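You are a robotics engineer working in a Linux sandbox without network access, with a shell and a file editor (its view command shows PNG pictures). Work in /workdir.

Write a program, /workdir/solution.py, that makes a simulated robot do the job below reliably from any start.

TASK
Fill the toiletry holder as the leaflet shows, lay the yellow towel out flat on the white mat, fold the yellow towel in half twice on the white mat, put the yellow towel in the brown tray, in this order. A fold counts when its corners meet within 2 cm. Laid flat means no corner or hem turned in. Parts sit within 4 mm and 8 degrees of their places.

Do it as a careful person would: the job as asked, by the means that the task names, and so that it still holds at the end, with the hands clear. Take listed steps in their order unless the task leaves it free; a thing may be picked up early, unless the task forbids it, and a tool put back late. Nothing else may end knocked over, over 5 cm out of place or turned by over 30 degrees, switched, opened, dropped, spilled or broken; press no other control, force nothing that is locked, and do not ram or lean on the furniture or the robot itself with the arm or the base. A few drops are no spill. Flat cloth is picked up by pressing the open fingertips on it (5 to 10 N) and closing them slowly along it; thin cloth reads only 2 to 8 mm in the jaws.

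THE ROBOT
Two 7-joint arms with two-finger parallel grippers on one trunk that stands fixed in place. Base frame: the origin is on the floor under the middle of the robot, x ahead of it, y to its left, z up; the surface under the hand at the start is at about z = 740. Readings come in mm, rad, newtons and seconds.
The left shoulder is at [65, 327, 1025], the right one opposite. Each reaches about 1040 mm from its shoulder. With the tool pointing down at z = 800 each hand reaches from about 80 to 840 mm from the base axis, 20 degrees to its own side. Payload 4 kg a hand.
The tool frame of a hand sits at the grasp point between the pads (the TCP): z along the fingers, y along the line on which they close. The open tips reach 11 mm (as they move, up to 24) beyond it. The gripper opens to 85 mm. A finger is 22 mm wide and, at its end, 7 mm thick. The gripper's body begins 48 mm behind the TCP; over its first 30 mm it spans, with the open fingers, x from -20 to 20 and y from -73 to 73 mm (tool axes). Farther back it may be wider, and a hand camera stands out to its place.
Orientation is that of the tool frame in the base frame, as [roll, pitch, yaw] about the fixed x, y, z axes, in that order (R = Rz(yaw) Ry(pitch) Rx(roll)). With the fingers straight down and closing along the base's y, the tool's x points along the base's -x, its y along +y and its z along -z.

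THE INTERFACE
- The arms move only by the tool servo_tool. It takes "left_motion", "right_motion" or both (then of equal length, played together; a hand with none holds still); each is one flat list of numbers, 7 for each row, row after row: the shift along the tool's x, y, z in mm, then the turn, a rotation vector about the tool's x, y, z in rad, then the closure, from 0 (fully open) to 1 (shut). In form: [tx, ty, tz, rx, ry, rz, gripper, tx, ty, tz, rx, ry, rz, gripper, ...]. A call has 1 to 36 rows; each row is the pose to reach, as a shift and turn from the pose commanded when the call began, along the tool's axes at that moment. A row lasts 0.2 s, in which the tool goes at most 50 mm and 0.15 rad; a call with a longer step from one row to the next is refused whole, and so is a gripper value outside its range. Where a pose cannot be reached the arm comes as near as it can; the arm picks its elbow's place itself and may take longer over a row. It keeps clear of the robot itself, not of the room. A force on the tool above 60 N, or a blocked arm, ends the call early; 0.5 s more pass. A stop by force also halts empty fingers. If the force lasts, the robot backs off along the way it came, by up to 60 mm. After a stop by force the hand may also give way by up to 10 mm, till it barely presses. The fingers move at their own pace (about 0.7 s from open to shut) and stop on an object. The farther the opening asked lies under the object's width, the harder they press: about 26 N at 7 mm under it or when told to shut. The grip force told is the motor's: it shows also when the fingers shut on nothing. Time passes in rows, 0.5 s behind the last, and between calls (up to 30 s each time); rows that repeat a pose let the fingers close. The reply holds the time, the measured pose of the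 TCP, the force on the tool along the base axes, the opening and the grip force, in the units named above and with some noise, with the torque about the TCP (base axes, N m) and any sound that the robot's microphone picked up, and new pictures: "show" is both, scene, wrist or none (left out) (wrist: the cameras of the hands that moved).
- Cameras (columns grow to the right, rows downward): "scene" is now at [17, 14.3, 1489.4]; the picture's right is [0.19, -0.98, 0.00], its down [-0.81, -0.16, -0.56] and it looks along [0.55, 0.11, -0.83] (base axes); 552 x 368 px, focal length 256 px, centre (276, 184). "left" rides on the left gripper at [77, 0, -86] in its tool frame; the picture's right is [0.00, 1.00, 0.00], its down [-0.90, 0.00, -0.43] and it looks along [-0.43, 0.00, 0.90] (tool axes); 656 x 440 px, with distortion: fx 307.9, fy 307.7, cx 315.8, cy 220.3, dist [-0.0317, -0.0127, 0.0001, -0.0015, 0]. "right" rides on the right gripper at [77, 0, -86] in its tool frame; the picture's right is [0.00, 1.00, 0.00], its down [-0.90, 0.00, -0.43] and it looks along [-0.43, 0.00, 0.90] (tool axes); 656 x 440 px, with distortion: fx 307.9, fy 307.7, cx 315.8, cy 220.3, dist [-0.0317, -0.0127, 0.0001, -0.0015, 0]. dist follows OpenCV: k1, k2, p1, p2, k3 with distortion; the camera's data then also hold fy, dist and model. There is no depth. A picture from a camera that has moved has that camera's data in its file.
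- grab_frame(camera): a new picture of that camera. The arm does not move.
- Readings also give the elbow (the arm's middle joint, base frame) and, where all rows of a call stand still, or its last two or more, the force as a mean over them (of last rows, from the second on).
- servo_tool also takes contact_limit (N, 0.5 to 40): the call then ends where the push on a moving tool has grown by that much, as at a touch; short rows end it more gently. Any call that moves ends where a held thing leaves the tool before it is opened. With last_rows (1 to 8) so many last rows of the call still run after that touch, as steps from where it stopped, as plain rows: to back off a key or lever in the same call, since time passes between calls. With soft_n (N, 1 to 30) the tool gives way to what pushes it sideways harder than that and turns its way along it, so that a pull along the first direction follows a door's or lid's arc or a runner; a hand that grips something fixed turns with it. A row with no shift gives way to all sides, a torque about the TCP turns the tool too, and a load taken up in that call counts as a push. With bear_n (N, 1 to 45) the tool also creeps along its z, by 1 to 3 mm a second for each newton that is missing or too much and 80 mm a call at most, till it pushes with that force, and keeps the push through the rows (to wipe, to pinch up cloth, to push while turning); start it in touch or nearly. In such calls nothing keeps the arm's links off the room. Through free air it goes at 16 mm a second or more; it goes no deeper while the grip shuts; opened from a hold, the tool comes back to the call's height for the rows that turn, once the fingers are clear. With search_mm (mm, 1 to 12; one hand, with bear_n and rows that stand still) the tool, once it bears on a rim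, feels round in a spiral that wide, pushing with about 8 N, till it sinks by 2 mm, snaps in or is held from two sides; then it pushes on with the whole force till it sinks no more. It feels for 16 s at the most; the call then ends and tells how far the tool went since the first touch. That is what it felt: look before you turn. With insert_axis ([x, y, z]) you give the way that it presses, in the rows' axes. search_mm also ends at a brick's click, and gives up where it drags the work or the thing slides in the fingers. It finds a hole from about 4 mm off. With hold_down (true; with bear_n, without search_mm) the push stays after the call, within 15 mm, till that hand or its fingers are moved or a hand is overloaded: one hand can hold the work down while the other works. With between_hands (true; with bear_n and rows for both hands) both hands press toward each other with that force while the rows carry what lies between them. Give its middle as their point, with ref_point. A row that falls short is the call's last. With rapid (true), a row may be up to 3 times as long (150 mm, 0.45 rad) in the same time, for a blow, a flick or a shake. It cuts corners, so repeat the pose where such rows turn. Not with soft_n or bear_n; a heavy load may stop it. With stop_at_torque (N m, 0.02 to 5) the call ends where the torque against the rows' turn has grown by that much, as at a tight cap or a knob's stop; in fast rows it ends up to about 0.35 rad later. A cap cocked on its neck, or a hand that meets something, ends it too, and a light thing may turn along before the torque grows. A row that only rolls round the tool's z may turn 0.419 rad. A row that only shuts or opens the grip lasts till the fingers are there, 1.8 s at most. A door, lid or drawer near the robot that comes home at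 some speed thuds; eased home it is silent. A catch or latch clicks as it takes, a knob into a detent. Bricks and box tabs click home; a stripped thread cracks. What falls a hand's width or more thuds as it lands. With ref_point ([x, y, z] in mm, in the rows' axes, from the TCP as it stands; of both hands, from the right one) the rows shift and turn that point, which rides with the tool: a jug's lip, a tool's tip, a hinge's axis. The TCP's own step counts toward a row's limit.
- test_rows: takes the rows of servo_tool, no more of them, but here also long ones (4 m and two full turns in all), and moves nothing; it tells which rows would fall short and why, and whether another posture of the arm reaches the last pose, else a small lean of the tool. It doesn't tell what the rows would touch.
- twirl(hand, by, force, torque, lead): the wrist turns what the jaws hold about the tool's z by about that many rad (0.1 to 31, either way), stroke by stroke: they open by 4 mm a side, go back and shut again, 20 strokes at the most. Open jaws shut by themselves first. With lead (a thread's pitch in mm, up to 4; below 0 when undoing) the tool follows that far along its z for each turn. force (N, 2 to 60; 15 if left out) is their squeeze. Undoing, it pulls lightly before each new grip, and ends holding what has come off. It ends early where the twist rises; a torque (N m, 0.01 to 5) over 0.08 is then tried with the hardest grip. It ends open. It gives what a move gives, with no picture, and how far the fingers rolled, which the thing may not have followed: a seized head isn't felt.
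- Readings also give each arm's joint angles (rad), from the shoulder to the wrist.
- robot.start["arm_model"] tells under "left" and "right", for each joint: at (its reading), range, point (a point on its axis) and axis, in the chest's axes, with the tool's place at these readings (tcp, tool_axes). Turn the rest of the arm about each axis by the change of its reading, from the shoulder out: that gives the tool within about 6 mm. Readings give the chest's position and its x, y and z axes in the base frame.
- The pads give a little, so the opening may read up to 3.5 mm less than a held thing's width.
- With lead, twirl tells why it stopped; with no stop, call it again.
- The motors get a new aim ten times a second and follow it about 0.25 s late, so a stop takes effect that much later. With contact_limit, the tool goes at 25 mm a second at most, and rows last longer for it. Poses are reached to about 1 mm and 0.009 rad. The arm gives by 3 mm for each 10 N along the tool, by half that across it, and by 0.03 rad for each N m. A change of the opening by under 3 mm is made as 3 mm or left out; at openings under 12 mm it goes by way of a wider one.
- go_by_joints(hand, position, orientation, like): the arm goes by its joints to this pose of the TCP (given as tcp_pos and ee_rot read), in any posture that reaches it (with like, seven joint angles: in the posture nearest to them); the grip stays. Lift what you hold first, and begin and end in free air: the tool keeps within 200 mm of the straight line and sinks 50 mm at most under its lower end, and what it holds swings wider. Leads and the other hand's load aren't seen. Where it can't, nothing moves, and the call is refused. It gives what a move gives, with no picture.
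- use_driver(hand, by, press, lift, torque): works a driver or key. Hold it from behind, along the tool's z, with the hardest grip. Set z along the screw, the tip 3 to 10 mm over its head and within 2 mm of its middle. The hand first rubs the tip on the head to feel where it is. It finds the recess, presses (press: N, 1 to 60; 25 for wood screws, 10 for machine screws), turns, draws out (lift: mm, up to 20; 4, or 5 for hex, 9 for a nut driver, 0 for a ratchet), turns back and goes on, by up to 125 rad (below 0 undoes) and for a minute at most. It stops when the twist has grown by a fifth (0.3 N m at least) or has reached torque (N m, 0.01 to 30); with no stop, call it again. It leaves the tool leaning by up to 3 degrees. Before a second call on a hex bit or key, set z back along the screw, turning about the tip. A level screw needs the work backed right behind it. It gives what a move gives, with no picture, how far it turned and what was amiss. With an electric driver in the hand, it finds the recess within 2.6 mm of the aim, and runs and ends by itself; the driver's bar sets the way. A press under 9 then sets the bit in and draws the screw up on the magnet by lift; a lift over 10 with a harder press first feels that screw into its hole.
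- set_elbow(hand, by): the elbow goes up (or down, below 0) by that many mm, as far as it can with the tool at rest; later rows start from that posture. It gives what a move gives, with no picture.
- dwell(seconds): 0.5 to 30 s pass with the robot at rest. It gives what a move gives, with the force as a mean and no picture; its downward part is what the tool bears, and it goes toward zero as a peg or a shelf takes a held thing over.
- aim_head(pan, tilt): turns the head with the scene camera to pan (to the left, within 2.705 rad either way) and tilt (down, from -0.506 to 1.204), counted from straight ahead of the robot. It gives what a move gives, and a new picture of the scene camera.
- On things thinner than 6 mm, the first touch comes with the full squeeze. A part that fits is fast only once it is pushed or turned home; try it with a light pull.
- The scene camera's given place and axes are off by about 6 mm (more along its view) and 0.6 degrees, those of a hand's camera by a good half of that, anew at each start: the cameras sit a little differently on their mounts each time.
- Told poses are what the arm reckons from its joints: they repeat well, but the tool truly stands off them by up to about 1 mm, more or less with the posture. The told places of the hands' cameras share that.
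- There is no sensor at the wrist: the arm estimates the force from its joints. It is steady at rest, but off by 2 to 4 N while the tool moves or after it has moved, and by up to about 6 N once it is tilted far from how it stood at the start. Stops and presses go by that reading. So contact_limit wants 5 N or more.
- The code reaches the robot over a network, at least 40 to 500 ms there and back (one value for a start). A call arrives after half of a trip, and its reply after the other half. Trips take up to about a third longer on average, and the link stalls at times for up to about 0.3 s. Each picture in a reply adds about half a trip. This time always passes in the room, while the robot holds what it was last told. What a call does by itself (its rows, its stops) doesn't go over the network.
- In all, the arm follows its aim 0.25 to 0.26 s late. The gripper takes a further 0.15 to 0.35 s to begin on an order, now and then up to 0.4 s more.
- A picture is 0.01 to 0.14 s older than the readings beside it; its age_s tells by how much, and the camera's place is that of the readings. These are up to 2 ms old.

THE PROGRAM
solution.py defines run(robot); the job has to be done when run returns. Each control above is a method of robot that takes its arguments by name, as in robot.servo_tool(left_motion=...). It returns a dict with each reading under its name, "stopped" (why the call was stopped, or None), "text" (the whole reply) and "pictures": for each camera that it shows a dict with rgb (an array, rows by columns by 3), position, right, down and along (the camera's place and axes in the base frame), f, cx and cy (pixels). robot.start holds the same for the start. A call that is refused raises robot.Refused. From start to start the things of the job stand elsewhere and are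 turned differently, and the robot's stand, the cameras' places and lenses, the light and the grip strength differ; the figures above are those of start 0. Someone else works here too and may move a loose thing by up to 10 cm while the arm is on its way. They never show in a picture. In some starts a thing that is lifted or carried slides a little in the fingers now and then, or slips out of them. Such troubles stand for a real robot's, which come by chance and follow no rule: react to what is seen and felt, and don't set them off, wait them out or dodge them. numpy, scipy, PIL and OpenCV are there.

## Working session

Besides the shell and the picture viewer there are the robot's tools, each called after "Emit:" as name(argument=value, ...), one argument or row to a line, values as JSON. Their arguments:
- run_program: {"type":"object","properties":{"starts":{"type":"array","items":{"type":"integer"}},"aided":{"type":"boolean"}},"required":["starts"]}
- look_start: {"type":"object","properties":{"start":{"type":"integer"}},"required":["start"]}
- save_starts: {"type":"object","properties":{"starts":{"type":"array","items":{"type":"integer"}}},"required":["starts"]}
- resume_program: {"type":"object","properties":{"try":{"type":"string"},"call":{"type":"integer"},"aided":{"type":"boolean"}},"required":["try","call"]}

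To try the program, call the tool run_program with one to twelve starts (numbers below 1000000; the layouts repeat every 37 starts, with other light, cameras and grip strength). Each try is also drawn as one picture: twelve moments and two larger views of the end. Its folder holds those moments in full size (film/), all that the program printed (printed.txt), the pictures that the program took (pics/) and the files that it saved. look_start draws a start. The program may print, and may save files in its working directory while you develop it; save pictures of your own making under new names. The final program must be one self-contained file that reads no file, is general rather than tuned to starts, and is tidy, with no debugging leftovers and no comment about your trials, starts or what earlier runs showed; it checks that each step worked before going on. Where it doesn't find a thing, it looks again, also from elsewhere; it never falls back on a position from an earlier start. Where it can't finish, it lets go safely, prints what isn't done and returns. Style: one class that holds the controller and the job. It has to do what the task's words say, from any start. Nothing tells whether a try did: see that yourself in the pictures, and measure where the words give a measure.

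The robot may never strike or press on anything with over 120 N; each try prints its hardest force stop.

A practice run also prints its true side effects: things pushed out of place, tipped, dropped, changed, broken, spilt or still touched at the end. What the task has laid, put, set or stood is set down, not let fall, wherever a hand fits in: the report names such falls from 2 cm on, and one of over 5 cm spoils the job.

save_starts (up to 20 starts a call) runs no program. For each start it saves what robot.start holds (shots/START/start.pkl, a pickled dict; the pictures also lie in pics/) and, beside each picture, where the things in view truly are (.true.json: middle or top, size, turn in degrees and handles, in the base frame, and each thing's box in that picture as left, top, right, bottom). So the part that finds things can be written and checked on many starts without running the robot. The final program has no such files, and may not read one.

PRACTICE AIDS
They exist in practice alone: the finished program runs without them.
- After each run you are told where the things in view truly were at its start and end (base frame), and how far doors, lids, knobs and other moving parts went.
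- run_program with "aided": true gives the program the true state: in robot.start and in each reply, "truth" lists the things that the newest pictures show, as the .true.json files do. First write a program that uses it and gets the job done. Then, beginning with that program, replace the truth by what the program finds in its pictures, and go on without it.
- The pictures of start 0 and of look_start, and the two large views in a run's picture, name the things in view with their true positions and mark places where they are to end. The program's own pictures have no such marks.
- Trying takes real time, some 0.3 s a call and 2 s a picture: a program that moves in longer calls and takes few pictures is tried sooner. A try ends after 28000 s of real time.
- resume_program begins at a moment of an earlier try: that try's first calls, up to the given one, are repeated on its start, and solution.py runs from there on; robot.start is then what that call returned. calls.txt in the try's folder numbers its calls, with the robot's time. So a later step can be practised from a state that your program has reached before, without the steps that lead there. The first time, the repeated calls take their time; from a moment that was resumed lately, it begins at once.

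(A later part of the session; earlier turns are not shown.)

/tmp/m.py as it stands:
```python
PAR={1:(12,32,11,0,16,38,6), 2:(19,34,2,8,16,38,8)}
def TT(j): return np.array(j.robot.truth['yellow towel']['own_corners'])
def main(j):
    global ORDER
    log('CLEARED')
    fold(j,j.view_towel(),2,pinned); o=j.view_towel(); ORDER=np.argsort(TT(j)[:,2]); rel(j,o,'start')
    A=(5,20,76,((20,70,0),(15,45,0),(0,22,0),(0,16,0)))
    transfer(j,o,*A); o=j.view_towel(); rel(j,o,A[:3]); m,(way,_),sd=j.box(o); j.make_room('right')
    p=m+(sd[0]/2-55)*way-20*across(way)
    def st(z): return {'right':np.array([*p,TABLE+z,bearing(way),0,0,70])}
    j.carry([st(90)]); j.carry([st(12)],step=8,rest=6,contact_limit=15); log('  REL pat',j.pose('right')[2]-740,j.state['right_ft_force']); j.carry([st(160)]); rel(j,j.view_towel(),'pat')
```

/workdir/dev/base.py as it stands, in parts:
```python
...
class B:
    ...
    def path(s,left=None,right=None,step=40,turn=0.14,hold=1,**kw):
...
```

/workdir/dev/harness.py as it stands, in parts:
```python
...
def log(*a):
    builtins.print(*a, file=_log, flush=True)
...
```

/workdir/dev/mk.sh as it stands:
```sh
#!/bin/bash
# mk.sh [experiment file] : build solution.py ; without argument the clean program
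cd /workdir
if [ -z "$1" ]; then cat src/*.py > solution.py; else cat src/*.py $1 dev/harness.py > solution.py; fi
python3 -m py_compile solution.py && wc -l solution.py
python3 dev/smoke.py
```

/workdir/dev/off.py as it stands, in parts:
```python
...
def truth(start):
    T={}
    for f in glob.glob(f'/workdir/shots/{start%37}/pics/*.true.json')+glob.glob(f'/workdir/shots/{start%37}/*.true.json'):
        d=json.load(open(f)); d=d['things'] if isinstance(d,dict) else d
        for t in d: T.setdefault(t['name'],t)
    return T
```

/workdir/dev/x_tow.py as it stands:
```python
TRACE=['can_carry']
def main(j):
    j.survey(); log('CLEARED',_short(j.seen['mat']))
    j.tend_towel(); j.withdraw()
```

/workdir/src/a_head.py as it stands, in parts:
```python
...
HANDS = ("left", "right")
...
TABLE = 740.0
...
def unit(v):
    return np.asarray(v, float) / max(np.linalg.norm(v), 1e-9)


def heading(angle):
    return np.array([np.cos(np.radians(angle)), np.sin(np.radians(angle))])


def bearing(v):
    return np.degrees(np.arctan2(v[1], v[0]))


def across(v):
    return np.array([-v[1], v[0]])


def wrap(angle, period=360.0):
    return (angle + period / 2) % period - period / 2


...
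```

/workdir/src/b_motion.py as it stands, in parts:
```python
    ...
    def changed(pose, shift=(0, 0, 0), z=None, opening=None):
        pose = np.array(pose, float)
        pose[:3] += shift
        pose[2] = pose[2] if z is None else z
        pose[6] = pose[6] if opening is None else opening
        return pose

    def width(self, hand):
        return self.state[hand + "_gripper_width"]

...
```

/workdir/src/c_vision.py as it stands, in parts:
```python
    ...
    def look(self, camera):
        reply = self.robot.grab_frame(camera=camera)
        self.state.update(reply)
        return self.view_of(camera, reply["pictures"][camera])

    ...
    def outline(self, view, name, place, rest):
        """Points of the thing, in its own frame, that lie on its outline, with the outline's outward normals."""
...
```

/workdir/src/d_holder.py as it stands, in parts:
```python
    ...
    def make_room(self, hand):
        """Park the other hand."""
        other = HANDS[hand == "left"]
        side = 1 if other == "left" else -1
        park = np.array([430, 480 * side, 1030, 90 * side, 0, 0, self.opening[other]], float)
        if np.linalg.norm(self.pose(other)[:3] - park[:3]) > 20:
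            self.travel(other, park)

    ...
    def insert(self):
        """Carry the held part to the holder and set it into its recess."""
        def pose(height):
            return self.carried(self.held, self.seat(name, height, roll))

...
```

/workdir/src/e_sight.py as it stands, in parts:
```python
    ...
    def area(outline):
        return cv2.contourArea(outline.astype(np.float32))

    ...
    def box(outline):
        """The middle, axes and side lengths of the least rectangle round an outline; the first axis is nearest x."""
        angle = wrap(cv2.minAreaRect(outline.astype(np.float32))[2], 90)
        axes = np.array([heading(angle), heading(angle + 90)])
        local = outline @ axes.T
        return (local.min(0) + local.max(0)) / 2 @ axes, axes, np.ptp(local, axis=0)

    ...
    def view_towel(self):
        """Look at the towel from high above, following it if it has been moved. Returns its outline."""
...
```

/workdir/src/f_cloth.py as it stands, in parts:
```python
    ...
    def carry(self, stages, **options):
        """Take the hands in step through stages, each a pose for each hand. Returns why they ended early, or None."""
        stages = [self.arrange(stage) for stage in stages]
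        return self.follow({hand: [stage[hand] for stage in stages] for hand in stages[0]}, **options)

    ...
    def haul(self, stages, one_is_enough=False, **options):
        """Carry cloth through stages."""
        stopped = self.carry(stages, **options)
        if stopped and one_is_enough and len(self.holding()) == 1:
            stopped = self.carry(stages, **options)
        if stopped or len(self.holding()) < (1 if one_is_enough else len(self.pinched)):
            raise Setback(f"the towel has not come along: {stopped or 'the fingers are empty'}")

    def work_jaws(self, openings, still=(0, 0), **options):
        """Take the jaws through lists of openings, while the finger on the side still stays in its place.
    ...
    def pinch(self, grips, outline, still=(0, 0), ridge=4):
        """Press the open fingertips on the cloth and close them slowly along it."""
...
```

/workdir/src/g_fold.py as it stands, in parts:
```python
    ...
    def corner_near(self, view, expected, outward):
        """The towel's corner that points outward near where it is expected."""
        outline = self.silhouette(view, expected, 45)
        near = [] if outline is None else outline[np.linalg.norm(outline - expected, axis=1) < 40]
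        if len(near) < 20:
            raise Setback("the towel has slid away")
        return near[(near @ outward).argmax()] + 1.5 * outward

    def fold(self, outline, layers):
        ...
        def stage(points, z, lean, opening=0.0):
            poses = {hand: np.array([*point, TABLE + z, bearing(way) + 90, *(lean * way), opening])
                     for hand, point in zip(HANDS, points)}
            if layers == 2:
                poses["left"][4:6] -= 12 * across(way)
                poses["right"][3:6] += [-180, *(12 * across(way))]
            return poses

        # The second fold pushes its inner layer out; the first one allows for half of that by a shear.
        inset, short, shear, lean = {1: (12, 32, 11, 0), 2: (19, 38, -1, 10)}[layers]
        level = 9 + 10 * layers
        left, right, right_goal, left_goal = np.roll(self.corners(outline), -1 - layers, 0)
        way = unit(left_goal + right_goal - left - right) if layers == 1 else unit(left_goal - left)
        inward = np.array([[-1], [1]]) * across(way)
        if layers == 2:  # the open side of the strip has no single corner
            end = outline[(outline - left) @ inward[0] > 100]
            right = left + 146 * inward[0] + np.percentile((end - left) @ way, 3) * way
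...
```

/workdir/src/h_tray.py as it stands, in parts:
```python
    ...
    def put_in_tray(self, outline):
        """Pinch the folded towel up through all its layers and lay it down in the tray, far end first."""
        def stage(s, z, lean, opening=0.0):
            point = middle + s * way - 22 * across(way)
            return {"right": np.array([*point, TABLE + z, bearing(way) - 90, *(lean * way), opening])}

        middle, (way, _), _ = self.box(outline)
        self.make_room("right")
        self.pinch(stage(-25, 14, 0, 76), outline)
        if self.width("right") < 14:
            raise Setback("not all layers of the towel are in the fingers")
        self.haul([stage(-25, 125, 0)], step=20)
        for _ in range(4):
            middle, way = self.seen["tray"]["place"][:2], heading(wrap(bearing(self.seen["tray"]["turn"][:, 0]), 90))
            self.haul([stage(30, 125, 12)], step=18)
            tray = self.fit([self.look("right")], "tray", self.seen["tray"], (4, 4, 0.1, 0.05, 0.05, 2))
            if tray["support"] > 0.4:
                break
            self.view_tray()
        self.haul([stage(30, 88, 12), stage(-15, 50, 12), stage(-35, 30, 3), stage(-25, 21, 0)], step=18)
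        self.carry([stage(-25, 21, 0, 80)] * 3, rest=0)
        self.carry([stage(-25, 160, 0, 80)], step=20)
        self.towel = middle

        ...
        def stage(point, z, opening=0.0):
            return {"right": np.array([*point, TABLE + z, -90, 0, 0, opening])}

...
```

```bash
cd /workdir; grep -h REL runs/061_start2/log.txt | sed -n 10,13p | cut -c1-200; cat dev/sum.sh dev/gaps.py dev/fl.py; cat dev/outs.py
```

```text
  REL     open None z6 w80 [[44, -56, -1], [51, -58, 1], [56, -53, 3], [56, -60, 12]]
  REL (-8, 12, 76) box [118. 153.] area 0.180 [[6, -2], [11, 2], [8, -5]] [5.0, 9.0, 13.0, 19.0]
  REL     pinch w21 [[45, -60, -10], [50, -61, -5], [53, -56, 1], [49, -61, 6]]
  REL     hang w20 [[32, -63, -34], [38, -63, -30], [42, -59, -29], [43, -65, -11]]
#!/bin/bash
for f in /workdir/runs/$1*/log.txt; do echo "== $(basename $(dirname $f)) $(grep -E '^[0-9]+ ' $f | tail -1 | awk '{print $1, $NF"s"}')"; grep -E "OUT|SAY|CLEAR|Setback:|Error|Refused" $f | grep -v "raise " | sed 's/\.\([] ]\)/\1/g; s/  */ /g; s/, /,/g' | cut -c1-${2:-200}; done
# gaps.py logs : corner offsets after each step, relative to the bottom layer
import re,sys,numpy as np
for f in sys.argv[1:]:
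    T=None; out=[]
    for l in open(f):
        if 'TOWEL' in l: T=np.array(eval(l[l.index('['):l.rindex(']')+1]))
        if 'OUT' in l and T is not None:
            D=np.linalg.norm(T[:,None,:2]-T[:,:2],axis=2); g=np.sort(D[np.triu_indices(4,1)])
            if g[1]<40 and g[2]>230:
                s='F1'
                for P in (T[np.argsort(T[:,0])[:2]],T[np.argsort(T[:,0])[2:]]):
                    P=P[np.argsort(P[:,2])]; s+=' %s'%(P[1]-P[0]).tolist()
                out.append(s)
            elif g[-1]<50:
                P=T[np.argsort(T[:,2])]; out.append('F2 '+' '.join(str(p.tolist()) for p in P[1:]-P[0])+' max %.0f/%.0f'%(g[-1],np.linalg.norm(T[:,None]-T,axis=2).max()))
    print(f.split('/')[1],' | '.join(out).replace(', ',','))
# fl.py fold runs : in-jaw length per fold
import re,sys,numpy as np
k=int(sys.argv[1])
for run in sys.argv[2:]:
    L=open(f'/workdir/runs/{run}/log.txt').read().split('\n'); T=None; on=False
    for l in L:
        if 'TOWEL' in l:
            T=np.array(eval(l[l.index('['):l.rindex(']')+1]))
            if on and S: S[-1]['T']=T
        m=re.match(r'(\d+) servo.*? l n\d+ p(\[.*?\]).*? w([\d.]+).*? r n\d+ p(\[.*?\]).*? w([\d.]+)',l)
        if m and on: S.append(dict(n=m[1],P=np.array([eval(m[2]),eval(m[4])])-[0,0,24],w=(float(m[3]),float(m[5])),T=T,bear='bear' in l))
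        if 'OUT' in l:
            if on:
                on=False
                try:
                    ib=[i for i,s in enumerate(S) if s['bear']][0]; io=[i for i,s in enumerate(S) if i>ib and s['w'][0]>30][0]
                    T0=S[0]['T']; a=1 if k==1 else 0; sg=-1 if k==1 else 1; b=1-a
                    if k==1: o=np.argsort(T0[:,1]); top=sorted(o[2:],key=lambda i:-T0[i,0]); bot=sorted(o[:2],key=lambda i:-T0[i,0]); hs=[0,1]
                    else: o=np.argsort(T0[:,0]); top=sorted(o[:2],key=lambda i:T0[i,2]); bot=sorted(o[2:],key=lambda i:T0[i,2]); hs=[1,1]
                    f=lambda v:'%3d'%round(sg*v); s=''
                    for h,t,bo in zip(hs,top,bot):
                        land=S[io-1]
                        s+=' | pinch%s drag%s w%2d short%s L%s slide%s =>%s lat hand%3d corner%3d'%(f(S[ib-1]['P'][h,a]-T0[t,a]),f(T0[bo,a]-S[ib+1]['T'][bo,a]),land['w'][h],f(land['T'][bo,a]-land['P'][h,a]),f(T[t,a]-land['P'][h,a]),f(T[bo,a]-land['T'][bo,a]),f(T[t,a]-T[bo,a]),land['P'][h,b]-land['T'][bo,b]-(S[ib-1]['P'][h,b]-T0[t,b]),T[t,b]-T[bo,b])
                    print(run[:3]+run[9:].ljust(6),s)
                except Exception as e: print(run,'-',e)
            if 'folds %d'%(k-1) in l: on=True; S=[]
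# outs.py run [first] : numbers of the pictures that view_towel used
import sys,re
n=None; out=[]
for l in open(f'/workdir/runs/{sys.argv[1]}/log.txt'):
    if re.match(r'\d+ grab_',l): n=l.split()[0]
    if ' OUT ' in l: out.append(n)
print(sys.argv[1]+':'+','.join(out[int(sys.argv[2]) if sys.argv[2:] else 0:]))
```

```bash
cd /workdir; cp -r src /tmp/src_bak_062; python3 - <<'E'
import sys; sys.path.insert(0,'dev')
s=open('src/g_fold.py').read()
a=s.index("        # The second fold pushes"); 
s=s[:a]+'''        # The second fold pushes its inner layer out; the first one allows for that by a shear.
        inset, short, shear, slack, lean = {1: (12, 32, 10, 4, 0), 2: (19, 34, 2, 0, 8)}[layers]
        level = 2 + 10 * layers
        left, right, right_goal, left_goal = np.roll(self.corners(outline), -1 - layers, 0)
        way = unit(left_goal + right_goal - left - right) if layers == 1 else unit(left_goal - left)
        inward = np.array([[-1], [1]]) * across(way)
        if layers == 2:  # the open side of the strip has no single corner
            end = outline[(outline - left) @ inward[0] > 100]
            right = left + 146 * inward[0] + np.percentile((end - left) @ way, 3) * way
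        starts = np.array([left, right]) + inset * inward
        goals = starts + (np.array([left_goal, right_goal]) - starts) @ way[:, None] * way
        self.pinch(stage(starts + 16 * way, 4 * layers, 4 + 2 * layers, 38), outline, way)
        self.haul([stage(starts + share * (goals - starts), z, tilt)
                   for share, z, tilt in ((0.12, 35, 6), (0.27, 80, 5), (0.51, 125, 0), (0.72, 85, 0))], step=20, rest=2)
        corners = np.array([self.corner_near(self.look(hand), goal, way - side)
                            for hand, goal, side in zip(HANDS, (left_goal, right_goal), inward)])
        aside = (corners - [left, right]).mean(0) if layers == 1 else corners[0] - left_goal
        goals += ((corners - goals) @ way)[:, None] * way + (shear + aside @ across(way)) * across(way)
        points = goals - short * way + slack * inward
        self.haul([stage(points - 10 * way, level + 22, lean / 2), stage(points, level + 7, lean)], step=20)
        self.carry([stage(points, level, lean)], step=4)
        # The rear fingers pin the cloth down while the front ones open and smooth the hem forward.
        for openings in ((10, 20, 30), (40, 50, 60, 70, 80)):
            self.carry([stage(points + opening / 2 * way, level, lean, opening) for opening in openings], rest=2)
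        self.carry([stage(points + 40 * way, level + 25, lean, 80)], step=5)
        self.carry([{hand: self.changed(self.pose(hand), z=900) for hand in HANDS}])
        self.towel = (3 * goals + starts).mean(0) / 4
'''
open('src/g_fold.py','w').write(s)
s=open('src/h_tray.py').read()
for a,b in (("middle + s * way - 22 * across(way)","middle + s * way - 12 * across(way)"),
 ("self.pinch(stage(-25, 14, 0, 76), outline)","self.pinch(stage(-25, 14, 0, 76), outline, way, ridge=16)"),
 ("self.haul([stage(-25, 125, 0)], step=20)","self.haul([stage(3, 125, 0)], step=20)"),
 ("self.haul([stage(30, 125, 12)], step=18)","self.haul([stage(55, 125, 10)], step=18)"),
 ('''        self.haul([stage(30, 88, 12), stage(-15, 50, 12), stage(-35, 30, 3), stage(-25, 21, 0)], step=18)
        self.carry([stage(-25, 21, 0, 80)] * 3, rest=0)
        self.carry([stage(-25, 160, 0, 80)], step=20)
''','''        self.haul([stage(52, 85, 10), stage(40, 62, 10), stage(15, 35, 5), stage(3, 23, 0), stage(3, 19, 0)], step=14)
        self.work_jaws({"right": [16, *np.linspace(16, 78, 10), 78, 78]}, way)
        self.carry([{"right": self.changed(self.pose("right"), z=900)}], step=20)
''')):
    assert a in s,a; s=s.replace(a,b)
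open('src/h_tray.py','w').write(s)
E
dev/mk.sh dev/x_tow.py
```

```text
1458 solution.py
smoke ok: go_by_joints
```

Emit:
run_program(
  starts=[2,3,4,5,8,9,11,14],
  aided=true,
)

```text
start 2: the program ran to its end; ended at 301 s after 119 calls; force stops 0; side effects: none; picture: runs/063_start2/film.png
truly, at the start (base frame, mm): toiletry holder middle [404.0, 402.0, 754.0], turned -101.0 degrees; orange hair wash bottle middle [669.0, 343.0, 783.0], turned 16.0 degrees; green hair balm bottle middle [597.0, 391.0, 783.0], turned 157.0 degrees; blue shower gel bottle middle [451.0, 589.0, 783.0], turned 10.0 degrees; purple hand cream bottle middle [576.0, 561.0, 783.0], turned -25.0 degrees; red bath foam bottle middle [680.0, 470.0, 783.0], turned -89.0 degrees; pink soap bar middle [505.0, 535.0, 762.0], turned 165.0 degrees; yellow towel middle [424.0, -325.0, 752.0], its own corners [[338.0, -226.0, 743.0], [426.0, -498.0, 745.0], [502.0, -411.0, 743.0], [425.0, -158.0, 761.0]], 46% lying open; white mat top [530.0, 100.0, 742.0], turned -90.0 degrees; brown tray top [691.0, -243.0, 745.0], turned -59.0 degrees; toiletry leaflet middle [881.0, 290.0, 873.0], turned -104.0 degrees
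truly, at the end (base frame, mm): toiletry holder middle [404.0, 402.0, 754.0], turned -101.0 degrees; orange hair wash bottle middle [669.0, 343.0, 783.0], turned 16.0 degrees; green hair balm bottle middle [597.0, 391.0, 783.0], turned 157.0 degrees; blue shower gel bottle middle [451.0, 589.0, 783.0], turned 10.0 degrees; purple hand cream bottle middle [576.0, 561.0, 783.0], turned -25.0 degrees; red bath foam bottle middle [680.0, 470.0, 783.0], turned -89.0 degrees; pink soap bar middle [505.0, 535.0, 762.0], turned 165.0 degrees; yellow towel middle [702.0, -240.0, 765.0], its own corners [[788.0, -275.0, 748.0], [777.0, -276.0, 771.0], [762.0, -292.0, 748.0], [768.0, -282.0, 753.0]], 21% lying open; white mat top [530.0, 100.0, 742.0], turned -90.0 degrees; brown tray top [691.0, -243.0, 745.0], turned -59.0 degrees

start 3: the program ran to its end; ended at 237 s after 96 calls; force stops 0; side effects: none; picture: runs/063_start3/film.png
truly, at the start (base frame, mm): toiletry holder middle [474.0, 494.0, 754.0], turned -98.0 degrees; orange hair wash bottle middle [597.0, 435.0, 783.0], turned -172.0 degrees; green hair balm bottle middle [742.0, 511.0, 783.0], turned -84.0 degrees; blue shower gel bottle middle [530.0, 363.0, 783.0], turned 20.0 degrees; purple hand cream bottle middle [642.0, 490.0, 783.0], turned -91.0 degrees; red bath foam bottle middle [439.0, 359.0, 783.0], turned -142.0 degrees; pink soap bar middle [731.0, 381.0, 762.0], turned 117.0 degrees; yellow towel middle [494.0, -249.0, 752.0], its own corners [[413.0, -146.0, 743.0], [487.0, -422.0, 745.0], [568.0, -339.0, 743.0], [504.0, -82.0, 761.0]], 46% lying open; white mat top [580.0, 150.0, 742.0], turned -90.0 degrees; brown tray top [697.0, -180.0, 745.0], turned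 -93.0 degrees; brown tray middle [697.0, -180.0, 752.0], turned -93.0 degrees
truly, at the end (base frame, mm): toiletry holder middle [474.0, 494.0, 754.0], turned -98.0 degrees; orange hair wash bottle middle [597.0, 435.0, 783.0], turned -172.0 degrees; green hair balm bottle middle [742.0, 511.0, 783.0], turned -84.0 degrees; blue shower gel bottle middle [530.0, 363.0, 783.0], turned 20.0 degrees; purple hand cream bottle middle [642.0, 490.0, 783.0], turned -91.0 degrees; red bath foam bottle middle [439.0, 359.0, 783.0], turned -142.0 degrees; pink soap bar middle [731.0, 381.0, 762.0], turned 117.0 degrees; yellow towel middle [709.0, -183.0, 764.0], its own corners [[742.0, -268.0, 774.0], [745.0, -261.0, 748.0], [752.0, -264.0, 753.0], [763.0, -256.0, 758.0]], 21% lying open; white mat top [580.0, 150.0, 742.0], turned -90.0 degrees; brown tray top [697.0, -180.0, 745.0], turned -93.0 degrees

start 4: the program ran to its end; ended at 282 s after 117 calls; force stops 0; side effects: none; picture: runs/063_start4/film.png
truly, at the start (base frame, mm): toiletry holder middle [446.0, 442.0, 754.0], turned -80.0 degrees; orange hair wash bottle middle [674.0, 420.0, 783.0], turned 168.0 degrees; green hair balm bottle middle [606.0, 421.0, 783.0], turned 175.0 degrees; blue shower gel bottle middle [580.0, 483.0, 783.0], turned 74.0 degrees; purple hand cream bottle middle [672.0, 353.0, 783.0], turned -39.0 degrees; red bath foam bottle middle [500.0, 647.0, 783.0], turned 6.0 degrees; pink soap bar middle [675.0, 601.0, 762.0], turned 26.0 degrees; yellow towel middle [436.0, -255.0, 752.0], its own corners [[362.0, -147.0, 743.0], [419.0, -428.0, 745.0], [504.0, -350.0, 743.0], [456.0, -89.0, 761.0]], 46% lying open; white mat top [530.0, 150.0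, 742.0], turned -90.0 degrees; brown tray top [687.0, -169.0, 745.0], turned -94.0 degrees
truly, at the end (base frame, mm): toiletry holder middle [446.0, 442.0, 754.0], turned -80.0 degrees; orange hair wash bottle middle [674.0, 420.0, 783.0], turned 168.0 degrees; green hair balm bottle middle [606.0, 421.0, 783.0], turned 175.0 degrees; blue shower gel bottle middle [580.0, 483.0, 783.0], turned 74.0 degrees; purple hand cream bottle middle [672.0, 353.0, 783.0], turned -39.0 degrees; red bath foam bottle middle [500.0, 647.0, 783.0], turned 6.0 degrees; pink soap bar middle [675.0, 601.0, 762.0], turned 26.0 degrees; yellow towel middle [698.0, -172.0, 764.0], its own corners [[743.0, -253.0, 758.0], [730.0, -252.0, 775.0], [737.0, -247.0, 748.0], [733.0, -253.0, 753.0]], 21% lying open; white mat top [530.0, 150.0, 742.0], turned -90.0 degrees; brown tray top [687.0, -169.0, 745.0], turned -94.0 degrees

start 5: the program ran to its end; ended at 255 s after 98 calls; force stops 0; side effects: none; picture: runs/063_start5/film.png
truly, at the start (base frame, mm): toiletry holder middle [431.0, 295.0, 754.0], turned -93.0 degrees; orange hair wash bottle middle [496.0, 467.0, 783.0], turned -150.0 degrees; green hair balm bottle middle [662.0, 368.0, 783.0], turned -120.0 degrees; blue shower gel bottle middle [536.0, 191.0, 783.0], turned -69.0 degrees; purple hand cream bottle middle [672.0, 475.0, 783.0], turned 10.0 degrees; red bath foam bottle middle [634.0, 217.0, 783.0], turned 110.0 degrees; pink soap bar middle [575.0, 483.0, 762.0], turned -93.0 degrees; yellow towel middle [431.0, -392.0, 752.0], its own corners [[345.0, -293.0, 743.0], [434.0, -565.0, 745.0], [510.0, -478.0, 743.0], [432.0, -225.0, 761.0]], 46% lying open; white mat top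 [530.0, 0.0, 742.0], turned -90.0 degrees; brown tray top [704.0, -338.0, 745.0], turned -79.0 degrees; brown tray middle [704.0, -338.0, 752.0], turned -79.0 degrees; toiletry leaflet middle [905.0, 139.0, 873.0], turned -79.0 degrees
truly, at the end (base frame, mm): toiletry holder middle [431.0, 295.0, 754.0], turned -93.0 degrees; orange hair wash bottle middle [496.0, 467.0, 783.0], turned -150.0 degrees; green hair balm bottle middle [662.0, 368.0, 783.0], turned -120.0 degrees; blue shower gel bottle middle [536.0, 191.0, 783.0], turned -69.0 degrees; purple hand cream bottle middle [672.0, 475.0, 783.0], turned 10.0 degrees; red bath foam bottle middle [634.0, 217.0, 783.0], turned 110.0 degrees; pink soap bar middle [575.0, 483.0, 762.0], turned -93.0 degrees; yellow towel middle [710.0, -336.0, 761.0], its own corners [[778.0, -405.0, 768.0], [771.0, -399.0, 748.0], [777.0, -405.0, 754.0], [790.0, -393.0, 758.0]], 25% lying open; white mat top [530.0, 0.0, 742.0], turned -90.0 degrees; brown tray top [704.0, -338.0, 745.0], turned -79.0 degrees; brown tray middle [704.0, -338.0, 752.0], turned -79.0 degrees

start 8: the program ran to its end; ended at 265 s after 113 calls; force stops 0; side effects: none; picture: runs/063_start8/film.png
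truly, at the start (base frame, mm): toiletry holder middle [527.0, 390.0, 754.0], turned -89.0 degrees; orange hair wash bottle middle [679.0, 474.0, 783.0], turned 176.0 degrees; green hair balm bottle middle [790.0, 437.0, 783.0], turned -39.0 degrees; blue shower gel bottle middle [728.0, 362.0, 783.0], turned -169.0 degrees; purple hand cream bottle middle [483.0, 523.0, 783.0], turned -46.0 degrees; red bath foam bottle middle [658.0, 397.0, 783.0], turned -168.0 degrees; pink soap bar middle [667.0, 322.0, 762.0], turned -55.0 degrees; yellow towel middle [524.0, -274.0, 752.0], its own corners [[444.0, -170.0, 743.0], [515.0, -447.0, 745.0], [597.0, -365.0, 743.0], [536.0, -107.0, 761.0]], 45% lying open; white mat top [630.0, 100.0, 742.0], turned -90.0 degrees; brown tray top [757.0, -203.0, 745.0], turned -91.0 degrees
truly, at the end (base frame, mm): toiletry holder middle [527.0, 390.0, 754.0], turned -89.0 degrees; orange hair wash bottle middle [679.0, 474.0, 783.0], turned 176.0 degrees; green hair balm bottle middle [790.0, 437.0, 783.0], turned -39.0 degrees; blue shower gel bottle middle [728.0, 362.0, 783.0], turned -169.0 degrees; purple hand cream bottle middle [483.0, 523.0, 783.0], turned -46.0 degrees; red bath foam bottle middle [658.0, 397.0, 783.0], turned -168.0 degrees; pink soap bar middle [667.0, 322.0, 762.0], turned -55.0 degrees; yellow towel middle [769.0, -208.0, 759.0], its own corners [[818.0, -296.0, 748.0], [828.0, -285.0, 758.0], [834.0, -276.0, 758.0], [818.0, -277.0, 770.0]], 26% lying open; white mat top [630.0, 100.0, 742.0], turned -90.0 degrees; brown tray top [757.0, -203.0, 745.0], turned -91.0 degrees

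start 9: the program ran to its end; ended at 302 s after 103 calls; force stops 0; side effects: none; picture: runs/063_start9/film.png
truly, at the start (base frame, mm): toiletry holder middle [418.0, 437.0, 754.0], turned -96.0 degrees; orange hair wash bottle middle [522.0, 516.0, 783.0], turned 142.0 degrees; green hair balm bottle middle [669.0, 502.0, 783.0], turned 115.0 degrees; blue shower gel bottle middle [594.0, 389.0, 783.0], turned 134.0 degrees; purple hand cream bottle middle [441.0, 615.0, 783.0], turned -1.0 degrees; red bath foam bottle middle [586.0, 517.0, 783.0], turned -130.0 degrees; pink soap bar middle [681.0, 389.0, 762.0], turned -74.0 degrees; yellow towel middle [425.0, -203.0, 752.0], its own corners [[352.0, -94.0, 743.0], [405.0, -375.0, 745.0], [492.0, -299.0, 743.0], [447.0, -37.0, 761.0]], 46% lying open; white mat top [530.0, 150.0, 742.0], turned -90.0 degrees; brown tray top [666.0, -206.0, 745.0], turned -78.0 degrees
truly, at the end (base frame, mm): toiletry holder middle [418.0, 437.0, 754.0], turned -96.0 degrees; orange hair wash bottle middle [522.0, 516.0, 783.0], turned 142.0 degrees; green hair balm bottle middle [669.0, 502.0, 783.0], turned 115.0 degrees; blue shower gel bottle middle [594.0, 389.0, 783.0], turned 134.0 degrees; purple hand cream bottle middle [441.0, 615.0, 783.0], turned -1.0 degrees; red bath foam bottle middle [586.0, 517.0, 783.0], turned -130.0 degrees; pink soap bar middle [681.0, 389.0, 762.0], turned -74.0 degrees; yellow towel middle [676.0, -204.0, 764.0], its own corners [[738.0, -273.0, 762.0], [723.0, -265.0, 748.0], [749.0, -257.0, 748.0], [752.0, -259.0, 758.0]], 22% lying open; white mat top [530.0, 150.0, 742.0], turned -90.0 degrees; brown tray top [666.0, -206.0, 745.0], turned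 -78.0 degrees

start 11: the program ran to its end; ended at 272 s after 116 calls; force stops 0; side effects: none; picture: runs/063_start11/film.png
truly, at the start (base frame, mm): toiletry holder middle [413.0, 466.0, 754.0], turned -84.0 degrees; orange hair wash bottle middle [724.0, 381.0, 783.0], turned -82.0 degrees; green hair balm bottle middle [590.0, 643.0, 783.0], turned -76.0 degrees; blue shower gel bottle middle [515.0, 349.0, 783.0], turned -158.0 degrees; purple hand cream bottle middle [536.0, 453.0, 783.0], turned 40.0 degrees; red bath foam bottle middle [670.0, 368.0, 783.0], turned 108.0 degrees; pink soap bar middle [636.0, 436.0, 762.0], turned -120.0 degrees; yellow towel middle [447.0, -202.0, 752.0], its own corners [[368.0, -98.0, 743.0], [438.0, -375.0, 745.0], [519.0, -293.0, 743.0], [459.0, -35.0, 761.0]], 46% lying open; white mat top [530.0, 150.0, 742.0], turned -90.0 degrees; brown tray top [724.0, -168.0, 745.0], turned -91.0 degrees
truly, at the end (base frame, mm): toiletry holder middle [413.0, 466.0, 754.0], turned -84.0 degrees; orange hair wash bottle middle [724.0, 381.0, 783.0], turned -82.0 degrees; green hair balm bottle middle [590.0, 643.0, 783.0], turned -76.0 degrees; blue shower gel bottle middle [515.0, 349.0, 783.0], turned -158.0 degrees; purple hand cream bottle middle [536.0, 453.0, 783.0], turned 40.0 degrees; red bath foam bottle middle [670.0, 368.0, 783.0], turned 108.0 degrees; pink soap bar middle [636.0, 436.0, 762.0], turned -120.0 degrees; yellow towel middle [732.0, -176.0, 761.0], its own corners [[788.0, -257.0, 758.0], [782.0, -249.0, 773.0], [768.0, -256.0, 748.0], [777.0, -254.0, 754.0]], 25% lying open; white mat top [530.0, 150.0, 742.0], turned -90.0 degrees; brown tray top [724.0, -168.0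, 745.0], turned -91.0 degrees

start 14: the program ran to its end; ended at 289 s after 118 calls; force stops 0; side effects: none; picture: runs/063_start14/film.png
truly, at the start (base frame, mm): toiletry holder middle [523.0, 421.0, 754.0], turned -83.0 degrees; orange hair wash bottle middle [664.0, 458.0, 783.0], turned 113.0 degrees; green hair balm bottle middle [774.0, 403.0, 783.0], turned -7.0 degrees; blue shower gel bottle middle [744.0, 457.0, 783.0], turned -14.0 degrees; purple hand cream bottle middle [793.0, 348.0, 783.0], turned -65.0 degrees; red bath foam bottle middle [495.0, 559.0, 783.0], turned -20.0 degrees; pink soap bar middle [720.0, 566.0, 762.0], turned -152.0 degrees; yellow towel middle [531.0, -249.0, 752.0], its own corners [[454.0, -143.0, 743.0], [518.0, -422.0, 745.0], [601.0, -342.0, 743.0], [547.0, -83.0, 761.0]], 46% lying open; white mat top [630.0, 100.0, 742.0], turned -90.0 degrees; brown tray top [749.0, -209.0, 745.0], turned -86.0 degrees; brown tray middle [749.0, -209.0, 752.0], turned -86.0 degrees
truly, at the end (base frame, mm): toiletry holder middle [523.0, 421.0, 754.0], turned -83.0 degrees; orange hair wash bottle middle [664.0, 458.0, 783.0], turned 113.0 degrees; green hair balm bottle middle [774.0, 403.0, 783.0], turned -7.0 degrees; blue shower gel bottle middle [744.0, 457.0, 783.0], turned -14.0 degrees; purple hand cream bottle middle [793.0, 348.0, 783.0], turned -65.0 degrees; red bath foam bottle middle [495.0, 559.0, 783.0], turned -20.0 degrees; pink soap bar middle [720.0, 566.0, 762.0], turned -152.0 degrees; yellow towel middle [761.0, -215.0, 762.0], its own corners [[817.0, -299.0, 761.0], [800.0, -290.0, 782.0], [789.0, -288.0, 748.0], [815.0, -291.0, 756.0]], 25% lying open; white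 mat top [630.0, 100.0, 742.0], turned -90.0 degrees; brown tray top [749.0, -209.0, 745.0], turned -86.0 degrees
```

```bash
cd /workdir; dev/sum.sh 063 150; python3 dev/gaps.py runs/063*/log.txt
```

```text
== 063_start11 116 1080s
CLEARED {[530.1 150.1 741 ] yaw 0.3 tilt 0.0 score 0.93 support 0.89}
 OUT from 22 area 0.43 box [163 330] fill 0.67 rel [ -87 -352] hems [161 276 135 262] tips [ 6 28 18 7 30 14 24] folds None gaps [111,115,247,265,286,
 OUT from 39 area 0.79 box [298 249] fill 0.89 rel [ 4 -10] hems [291 223 285 247] tips [ 4 5 26 16 10] folds None gaps [157,219,280,289,317,360] open
 OUT from 57 area 0.97 box [294 294] fill 0.94 rel [ 7 -13] hems [283 291 285 285] tips [4 3 5 3] folds 0 gaps [282,283,285,290,400,407] open 1.0
 OUT from 76 area 0.50 box [306 150] fill 0.93 rel [ 9 -85] hems [298 142 301 136] tips [10 7 6 12] folds 1 gaps [7,16,273,275,289,291] open 0.52
 OUT from 95 area 0.26 box [152 153] fill 0.93 rel [ 81 -72] hems [153 149 138 149] tips [4 2 3] folds 2 gaps [4,9,9,11,11,13] open 0.28
 OUT from 111 area 0.25 box [147 159] fill 0.88 rel [ 202 -326] hems [148 147 138 148] tips [ 6 6 30 7] folds 2 gaps [7,9,10,11,16,20] open 0.25
== 063_start14 118 1160s
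CLEARED {[629.5 97.3 741 ] yaw -0.0 tilt 0.0 score 0.90 support 0.98}
 OUT from 20 area 0.43 box [159 340] fill 0.67 rel [ -87 -346] hems [160 277 94 298] tips [ 6 29 19 11 30 12 22] folds None gaps [111,115,247,265,286,
 OUT from 39 area 0.79 box [296 248] fill 0.90 rel [ -6 -13] hems [289 222 289 247] tips [ 3 7 18 17 7] folds None gaps [157,218,280,288,317,359] open
 OUT from 59 area 0.97 box [295 295] fill 0.94 rel [ -3 -12] hems [283 291 285 283] tips [4 4 7 4] folds 0 gaps [282,283,284,290,397,408] open 1.0
 OUT from 78 area 0.51 box [305 150] fill 0.93 rel [ 3 -88] hems [298 142 301 137] tips [ 8 7 6 12] folds 1 gaps [7,15,275,278,290,293] open 0.52
 OUT from 97 area 0.26 box [153 154] fill 0.92 rel [ 82 -83] hems [154 148 139 149] tips [ 7 7 28 4] folds 2 gaps [4,6,7,8,8,14] open 0.27
 OUT from 113 area 0.25 box [148 160] fill 0.90 rel [ 130 -313] hems [148 148 140 148] tips [ 7 7 29 5] folds 2 gaps [8,11,15,19,26,30] open 0.25
== 063_start2 119 1250s
CLEARED {[525.6 100.4 741 ] yaw 0.0 tilt 0.0 score 0.98 support 0.99}
 OUT from 20 area 0.43 box [164 329] fill 0.68 rel [-103 -426] hems [162 276 135 262] tips [ 5 29 18 11 32 11 21] folds None gaps [110,116,247,264,286
 OUT from 40 area 0.62 box [317 200] fill 0.82 rel [ -7 -31] hems [268 200 284 186] tips [12 18 5 3 42 15] folds None gaps [151,186,283,288,320,342] o
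 OUT from 57 area 0.97 box [295 296] fill 0.93 rel [-1 -7] hems [286 280 285 292] tips [ 5 4 10 4] folds 0 gaps [279,283,285,291,399,406] open 1.0
 OUT from 77 area 0.50 box [303 151] fill 0.92 rel [ -0 -80] hems [295 143 301 137] tips [ 2 6 5 13] folds 1 gaps [4,18,271,272,288,289] open 0.51
 OUT from 98 area 0.26 box [156 151] fill 0.92 rel [ 81 -74] hems [155 151 135 149] tips [ 2 3 25 4] folds 2 gaps [1,9,10,10,10,18] open 0.27
 OUT from 114 area 0.21 box [139 159] fill 0.81 rel [ 177 -341] hems [120 142 140 145] tips [ 4 57 6 3 4] folds None gaps [11,11,12,21,22,31] open 0.2
== 063_start3 96 963s
CLEARED {[577.2 154.9 741 ] yaw 0.2 tilt 0.0 score 0.92 support 0.87}
 OUT from 20 area 0.43 box [164 328] fill 0.67 rel [ -87 -406] hems [162 274 135 263] tips [ 4 28 17 9 32 11 22] folds None gaps [111,116,248,265,286,
 OUT from 37 area 0.97 box [296 299] fill 0.92 rel [-1 4] hems [288 293 287 284] tips [3 4 5 6] folds 0 gaps [282,286,286,292,400,411] open 1.0
 OUT from 56 area 0.51 box [304 150] fill 0.94 rel [ 2 -77] hems [298 147 295 144] tips [5 8 5 3] folds 1 gaps [4,11,280,284,290,294] open 0.52
 OUT from 75 area 0.25 box [153 150] fill 0.92 rel [ 83 -69] hems [139 149 138 149] tips [18 4 7 17] folds 2 gaps [2,4,4,10,11,13] open 0.27
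 OUT from 91 area 0.21 box [126 160] fill 0.87 rel [ 140 -340] hems [104 158 120 150] tips [12 19 7 16 17] folds None gaps [8,8,11,14,19,24] open 0.21
== 063_start4 117 1072s
CLEARED {[524.5 152.8 741 ] yaw 0.0 tilt 0.0 score 0.93 support 0.95}
 OUT from 22 area 0.43 box [164 329] fill 0.67 rel [ -91 -411] hems [162 275 135 263] tips [ 5 27 16 10 32 13 23] folds None gaps [110,115,248,265,287
 OUT from 40 area 0.60 box [317 196] fill 0.81 rel [ -5 -32] hems [265 195 286 184] tips [ 9 22 5 4 33 13] folds None gaps [145,183,285,286,314,342] o
 OUT from 58 area 0.96 box [299 292] fill 0.93 rel [-3 -9] hems [284 277 287 293] tips [2 5 9 3] folds 0 gaps [276,283,285,292,400,403] open 1.0
 OUT from 77 area 0.50 box [301 151] fill 0.92 rel [ -1 -80] hems [291 143 301 139] tips [3 6 6 6] folds 1 gaps [5,11,274,278,285,289] open 0.51
 OUT from 96 area 0.26 box [151 153] fill 0.93 rel [ 82 -79] hems [151 142 137 150] tips [17 8 31 3] folds 2 gaps [1,4,5,7,11,12] open 0.27
 OUT from 112 area 0.21 box [136 157] fill 0.81 rel [ 181 -325] hems [114 145 128 144] tips [11 31 19 28 6] folds None gaps [3,7,8,9,10,13] open 0.21
== 063_start5 98 926s
CLEARED {[531.3 -3.5 741 ] yaw -0.0 tilt 0.0 score 0.91 support 0.92}
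 OUT from 20 area 0.43 box [164 329] fill 0.67 rel [-104 -392] hems [163 275 135 263] tips [ 4 29 16 9 29 10 22] folds None gaps [110,116,248,265,286,
 OUT from 38 area 0.96 box [295 301] fill 0.91 rel [8 6] hems [288 293 284 288] tips [2 5 3 8] folds 0 gaps [283,286,287,292,401,411] open 1.0
 OUT from 58 area 0.51 box [305 150] fill 0.94 rel [ 7 -71] hems [299 146 296 143] tips [6 8 1 3] folds 1 gaps [3,19,272,275,291,294] open 0.53
 OUT from 77 area 0.25 box [150 150] fill 0.93 rel [ 89 -69] hems [141 148 133 149] tips [ 5 6 23 17] folds 2 gaps [4,4,5,6,6,8] open 0.26
 OUT from 93 area 0.25 box [154 159] fill 0.87 rel [ 180 -333] hems [134 159 135 156] tips [24 10 18 7 15] folds 2 gaps [1,8,9,17,18,20] open 0.25
== 063_start8 113 1068s
CLEARED {[632.1 105.3 741 ] yaw -0.0 tilt 0.0 score 0.85 support 0.57}
 OUT from 20 area 0.43 box [158 340] fill 0.67 rel [ -93 -379] hems [161 275 94 298] tips [ 5 27 16 10 29 13 22] folds None gaps [112,116,248,265,286,
 OUT from 37 area 0.76 box [295 258] fill 0.84 rel [ -3 -18] hems [285 206 291 257] tips [ 2 13 8 6] folds None gaps [132,234,277,283,293,363] open 0.
 OUT from 54 area 0.97 box [295 297] fill 0.93 rel [-19 -11] hems [281 280 286 292] tips [2 2 7 1] folds 0 gaps [278,279,285,291,398,403] open 1.0
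 OUT from 73 area 0.49 box [306 146] fill 0.92 rel [-19 -91] hems [292 141 303 141] tips [10 6 7 9] folds 1 gaps [4,9,275,277,284,286] open 0.5
 OUT from 92 area 0.25 box [155 147] fill 0.93 rel [ 57 -79] hems [154 146 131 144] tips [ 4 17 13 7] folds 2 gaps [1,4,5,24,24,24] open 0.26
 OUT from 108 area 0.26 box [153 159] fill 0.89 rel [ 143 -314] hems [138 157 145 142] tips [24 2 22 6] folds 2 gaps [11,13,15,16,19,26] open 0.26
== 063_start9 103 1165s
CLEARED {[529.4 148.2 741 ] yaw -0.1 tilt 0.0 score 0.93 support 0.99}
 OUT from 22 area 0.43 box [163 329] fill 0.68 rel [-107 -353] hems [163 274 135 262] tips [ 6 27 16 10 34 11 24] folds None gaps [111,116,248,266,286
 OUT from 43 area 0.97 box [296 296] fill 0.93 rel [6 4] hems [286 292 287 282] tips [2 5 5 4] folds 0 gaps [280,285,286,292,400,408] open 1.0
 OUT from 63 area 0.51 box [301 149] fill 0.95 rel [ 8 -78] hems [296 146 295 144] tips [4 6 6 3] folds 1 gaps [4,14,276,280,289,293] open 0.52
 OUT from 82 area 0.25 box [152 150] fill 0.94 rel [ 88 -74] hems [147 142 137 150] tips [ 9 11 17 19] folds 2 gaps [4,9,9,11,11,20] open 0.27
 OUT from 98 area 0.23 box [135 158] fill 0.89 rel [ 151 -354] hems [126 141 132 148] tips [20 7 11 7 21 31] folds None gaps [4,17,19,20,27,30] open 0
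063_start11 F1 [16,-3,15] [2,7,17] | F2 [3,3,6] [11,-1,12] [8,10,26] max 13/29 | F2 [9,2,6] [20,-1,10] [14,7,25] max 20/29
063_start14 F1 [15,-3,17] [3,6,15] | F2 [3,3,6] [7,-4,11] [-1,7,28] max 14/29 | F2 [26,-3,8] [28,-11,13] [11,-2,34] max 30/36
063_start2 F1 [17,-5,17] [1,4,18] | F2 [1,1,6] [8,-6,9] [-9,0,26] max 18/28 | F2 [-26,-17,0] [-20,-7,5] [-11,-1,23] max 31/32
063_start3 F1 [10,4,15] [4,-1,8] | F2 [4,-2,6] [12,6,10] [4,0,27] max 13/27 | F2 [7,-3,5] [18,5,10] [-3,-7,26] max 24/29
063_start4 F1 [11,-1,13] [-4,3,20] | F2 [-4,-2,6] [7,0,11] [-5,-1,26] max 12/26 | F2 [-4,-6,5] [6,-6,10] [-7,-5,27] max 13/28
063_start5 F1 [19,0,17] [3,0,9] | F2 [4,-2,6] [7,3,13] [2,4,26] max 8/26 | F2 [6,-6,6] [19,6,10] [7,-6,20] max 20/22
063_start8 F1 [9,2,15] [2,3,19] | F2 [0,1,9] [0,5,14] [-24,1,22] max 24/33 | F2 [10,11,10] [16,20,10] [0,19,22] max 26/29
063_start9 F1 [13,4,16] [4,-1,9] | F2 [3,-2,6] [11,3,11] [-8,-3,18] max 20/21 | F2 [26,8,0] [29,6,10] [15,-8,14] max 30/31
```

```bash
cd /workdir; cat dev/ttr.py; python3 dev/ttr.py 063_start14 100 116; python3 dev/ttr.py 063_start9 85 101;  python3 dev/ttr.py 063_start2 101 117; python3 dev/ttr.py 063_start8 95 111
```

```text
# ttr.py run first last : corners relative to the right hand's tips, along the hand's way
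import re,sys,numpy as np
run,a,b=sys.argv[1],int(sys.argv[2]),int(sys.argv[3]); T=None; last=None; o=None
yaw=np.radians(float(sys.argv[4])) if len(sys.argv)>4 else 0
def show():
    global o
    n,p,w,f=last
    if o is None: o=np.argsort(T[:,2])
    R=np.array([[np.cos(yaw),np.sin(yaw)],[-np.sin(yaw),np.cos(yaw)]])
    print(n,'z%d w%.0f F%.0f'%(p[2]-764,w,f),' '.join(str([*((t[:2]-p[:2])@R.T).round().astype(int).tolist(),int(t[2]-740)]) for t in T[o]).replace(', ',','))
for l in open(f'/workdir/runs/{run}/log.txt'):
    if 'TOWEL' in l: T=np.array(eval(l[l.index('['):l.rindex(']')+1]))
    elif re.match(r'\d+ ',l):
        if last: show(); last=None
        m=re.match(r'(\d+) servo.*? r n\d+ p(\[.*?\]) F(\[.*?\]) w([\d.]+)',l)
        if m and a<=int(m[1])<=b: last=(m[1],np.array(eval(m[2])),float(m[4]),eval(m[3])[2])
102 z75 w77 F-1 [86,-71,5] [89,-68,11] [93,-75,16] [85,-64,33]
104 z38 w77 F0 [84,-71,5] [87,-68,11] [91,-75,16] [83,-64,33]
105 z15 w78 F1 [84,-70,5] [87,-67,11] [91,-74,16] [83,-63,33]
106 z12 w20 F9 [59,-66,5] [62,-62,11] [67,-68,16] [57,-59,35]
107 z12 w17 F10 [58,-65,5] [61,-62,12] [66,-68,16] [56,-58,35]
108 z118 w16 F0 [-9,-61,40] [20,-55,49] [27,-71,57] [41,-63,83]
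109 z124 w16 F-1 [8,-69,51] [36,-60,62] [44,-72,71] [55,-59,96]
111 z22 w16 F0 [42,-70,8] [68,-71,16] [70,-79,22] [54,-70,42]
112 z21 w78 F0 [72,-68,8] [98,-71,16] [100,-79,21] [83,-70,42]
113 z158 w78 F-1 [72,-68,8] [98,-71,16] [100,-79,21] [83,-70,42]
114 z335 w84 F-1 [98,-78,8] [124,-81,16] [126,-89,21] [109,-80,42]
116 z336 w84 F-0 [98,-78,8] [124,-82,16] [126,-90,21] [108,-80,42]
87 z74 w77 F1 [89,-56,5] [92,-58,11] [100,-53,16] [81,-59,23]
89 z37 w77 F-0 [90,-57,5] [92,-59,11] [100,-54,16] [82,-60,23]
90 z14 w76 F0 [88,-56,5] [91,-58,11] [99,-54,16] [80,-60,23]
91 z13 w21 F8 [64,-58,5] [68,-59,11] [75,-54,15] [62,-59,26]
92 z13 w19 F9 [64,-58,5] [68,-59,11] [75,-54,15] [61,-59,27]
93 z118 w18 F-1 [33,-55,36] [35,-56,53] [40,-56,56] [39,-65,80]
94 z122 w18 F-1 [22,-52,28] [39,-51,53] [46,-50,58] [48,-57,85]
96 z23 w18 F2 [62,-51,8] [88,-43,8] [89,-44,18] [73,-57,28]
97 z22 w78 F-1 [87,-46,8] [113,-38,8] [116,-40,18] [102,-54,22]
98 z159 w78 F-1 [88,-46,8] [114,-38,8] [117,-40,18] [103,-54,22]
99 z334 w84 F-0 [115,-61,8] [141,-53,8] [144,-55,18] [130,-69,22]
101 z335 w84 F-0 [115,-61,8] [141,-53,8] [144,-55,18] [130,-69,22]
103 z74 w77 F1 [78,-73,5] [79,-72,11] [86,-79,14] [69,-73,31]
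105 z37 w77 F0 [78,-74,5] [78,-73,11] [86,-80,14] [68,-74,31]
106 z15 w77 F0 [78,-74,5] [79,-73,11] [86,-80,14] [69,-74,31]
107 z13 w21 F10 [56,-68,5] [56,-67,11] [64,-72,15] [47,-64,36]
108 z14 w20 F10 [58,-67,5] [58,-66,11] [65,-71,15] [49,-63,37]
109 z118 w18 F-3 [-10,-60,26] [11,-52,48] [15,-66,53] [31,-64,83]
110 z126 w17 F-0 [41,-47,32] [51,-29,57] [64,-37,65] [71,-27,94]
112 z25 w17 F4 [68,-43,8] [74,-32,13] [98,-23,8] [85,-21,32]
113 z21 w78 F-0 [96,-27,8] [102,-17,13] [122,-10,8] [111,-11,31]
114 z159 w78 F-1 [96,-27,8] [102,-17,13] [122,-10,8] [110,-11,31]
115 z335 w85 F-1 [128,-49,8] [134,-39,13] [154,-32,8] [143,-33,31]
117 z335 w85 F-1 [128,-49,8] [134,-39,13] [154,-32,8] [143,-33,31]
97 z75 w77 F-1 [103,-50,5] [103,-49,14] [103,-45,19] [79,-49,27]
99 z37 w77 F0 [103,-51,5] [103,-50,14] [103,-46,19] [79,-50,27]
100 z14 w77 F1 [104,-51,5] [104,-50,14] [104,-46,19] [80,-50,27]
101 z15 w19 F9 [76,-55,5] [76,-53,15] [79,-47,18] [59,-50,32]
102 z15 w17 F9 [76,-55,5] [77,-53,15] [80,-46,17] [61,-48,32]
103 z118 w16 F-1 [21,-65,32] [38,-49,43] [41,-46,49] [47,-50,77]
104 z124 w16 F0 [5,-69,40] [30,-57,51] [35,-52,59] [42,-58,88]
106 z23 w16 F3 [57,-82,8] [71,-70,17] [77,-60,17] [62,-61,31]
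107 z22 w78 F-0 [90,-86,8] [100,-76,18] [106,-66,18] [90,-68,30]
108 z158 w78 F-0 [90,-86,8] [100,-75,18] [106,-66,18] [90,-67,30]
109 z334 w85 F-0 [129,-92,8] [139,-81,18] [145,-72,18] [129,-73,30]
111 z334 w85 F-0 [129,-92,8] [139,-81,18] [145,-72,18] [129,-73,30]
```

```bash
cd /workdir; cat dev/st.py; cat > dev/x_u.py <<'E'
TRACE=[]
def TT(j): return np.array(j.robot.truth['yellow towel']['own_corners'])
def rel(j,o,tag):
    m,ax,sd=j.box(o); T=TT(j)[ORDER]; D=np.linalg.norm(T[:,None,:2]-T[:,:2],axis=2).max()
    log('  REL',tag,'box',sd.round(),'area %.3f'%(j.area(o)/290**2),((T[1:,:2]-T[0,:2])@ax.T).round().astype(int).tolist(),(T[:,2]-740).astype(int).tolist(),'max %.0f'%D,'mid',((m-j.seen['tray']['place'][:2])@ax.T).round())
def transfer(j,outline,s0=-25,aside=12,W=76,shift=-12,path=(),lift=125,press=None,side=False):
    def stage(s, z, lean, opening=0.0):
        point = middle + s * way - aside * across(way)
        return {"right": np.array([*point, TABLE + z, bearing(way) - 90, *(lean * way), opening])}
    def say(tag):
        T=TT(j)[ORDER]; p=j.pose('right')
        log('  TRC',tag,'w%.0f z%.0f'%(j.width('right'),p[2]-740),np.c_[(T[:,:2]-p[:2])@np.array([way,across(way)]).T,T[:,2]-740].round().astype(int).tolist())
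    middle, (way, _), _ = j.box(outline)
    j.make_room("right")
    j.pinch(stage(s0, 14, 0, W), outline, way, 16); s1=s0+(W-20)/2; say('pinch')
    j.haul([stage(s1, lift, 0)], step=20)
    middle, way = j.seen["tray"]["place"][:2], heading(wrap(bearing(j.seen["tray"]["turn"][:, 0]), 90))
    s1+=shift
    j.haul([stage(s1+path[0][0], lift, path[0][2])], step=18); say('hang')
    j.haul([stage(s1+s,z,l) for s,z,l in path], step=14); say('land')
    if press:
        for a,b in ((18,50),(50,84)): j.work_jaws({'right':[a,a,*np.linspace(a,b,8),b,b]},way,bear_n=press)
    else: j.work_jaws({'right':[16,*np.linspace(16,W+2,10),W+2,W+2]},way)
    say('open')
    j.carry([{'right':j.changed(j.pose('right'),z=900)}],step=20); j.towel=middle
def main(j):
    global ORDER
    o=j.view_towel(); ORDER=np.argsort(TT(j)[:,2]); rel(j,o,'before')
    transfer(j,o,**P); rel(j,j.view_towel(),'after '+NAME)
E
cat > dev/u.sh <<'E'
#!/bin/bash
# u.sh run call name 'dict(...)'
cd /workdir; python3 dev/st.py $1 $2 > /tmp/st.py; echo "NAME='$3'; P=$4" > /tmp/m.py; dev/mk.sh "/tmp/st.py dev/x_u.py /tmp/m.py" > /dev/null
E
chmod +x dev/u.sh; dev/u.sh 063_start2 98 A 'dict(path=((88,105,10),(72,82,10),(42,58,10),(14,35,5),(0,23,0),(0,19,0)))'
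```

```text
# st.py run call : the job's knowledge at a checkpoint, for a resumed try
import sys,base64
print('STATE=(%s,%r)'%(sys.argv[2],base64.b64encode(open(f'/workdir/runs/{sys.argv[1]}/state_{sys.argv[2]}.pkl','rb').read())))
```

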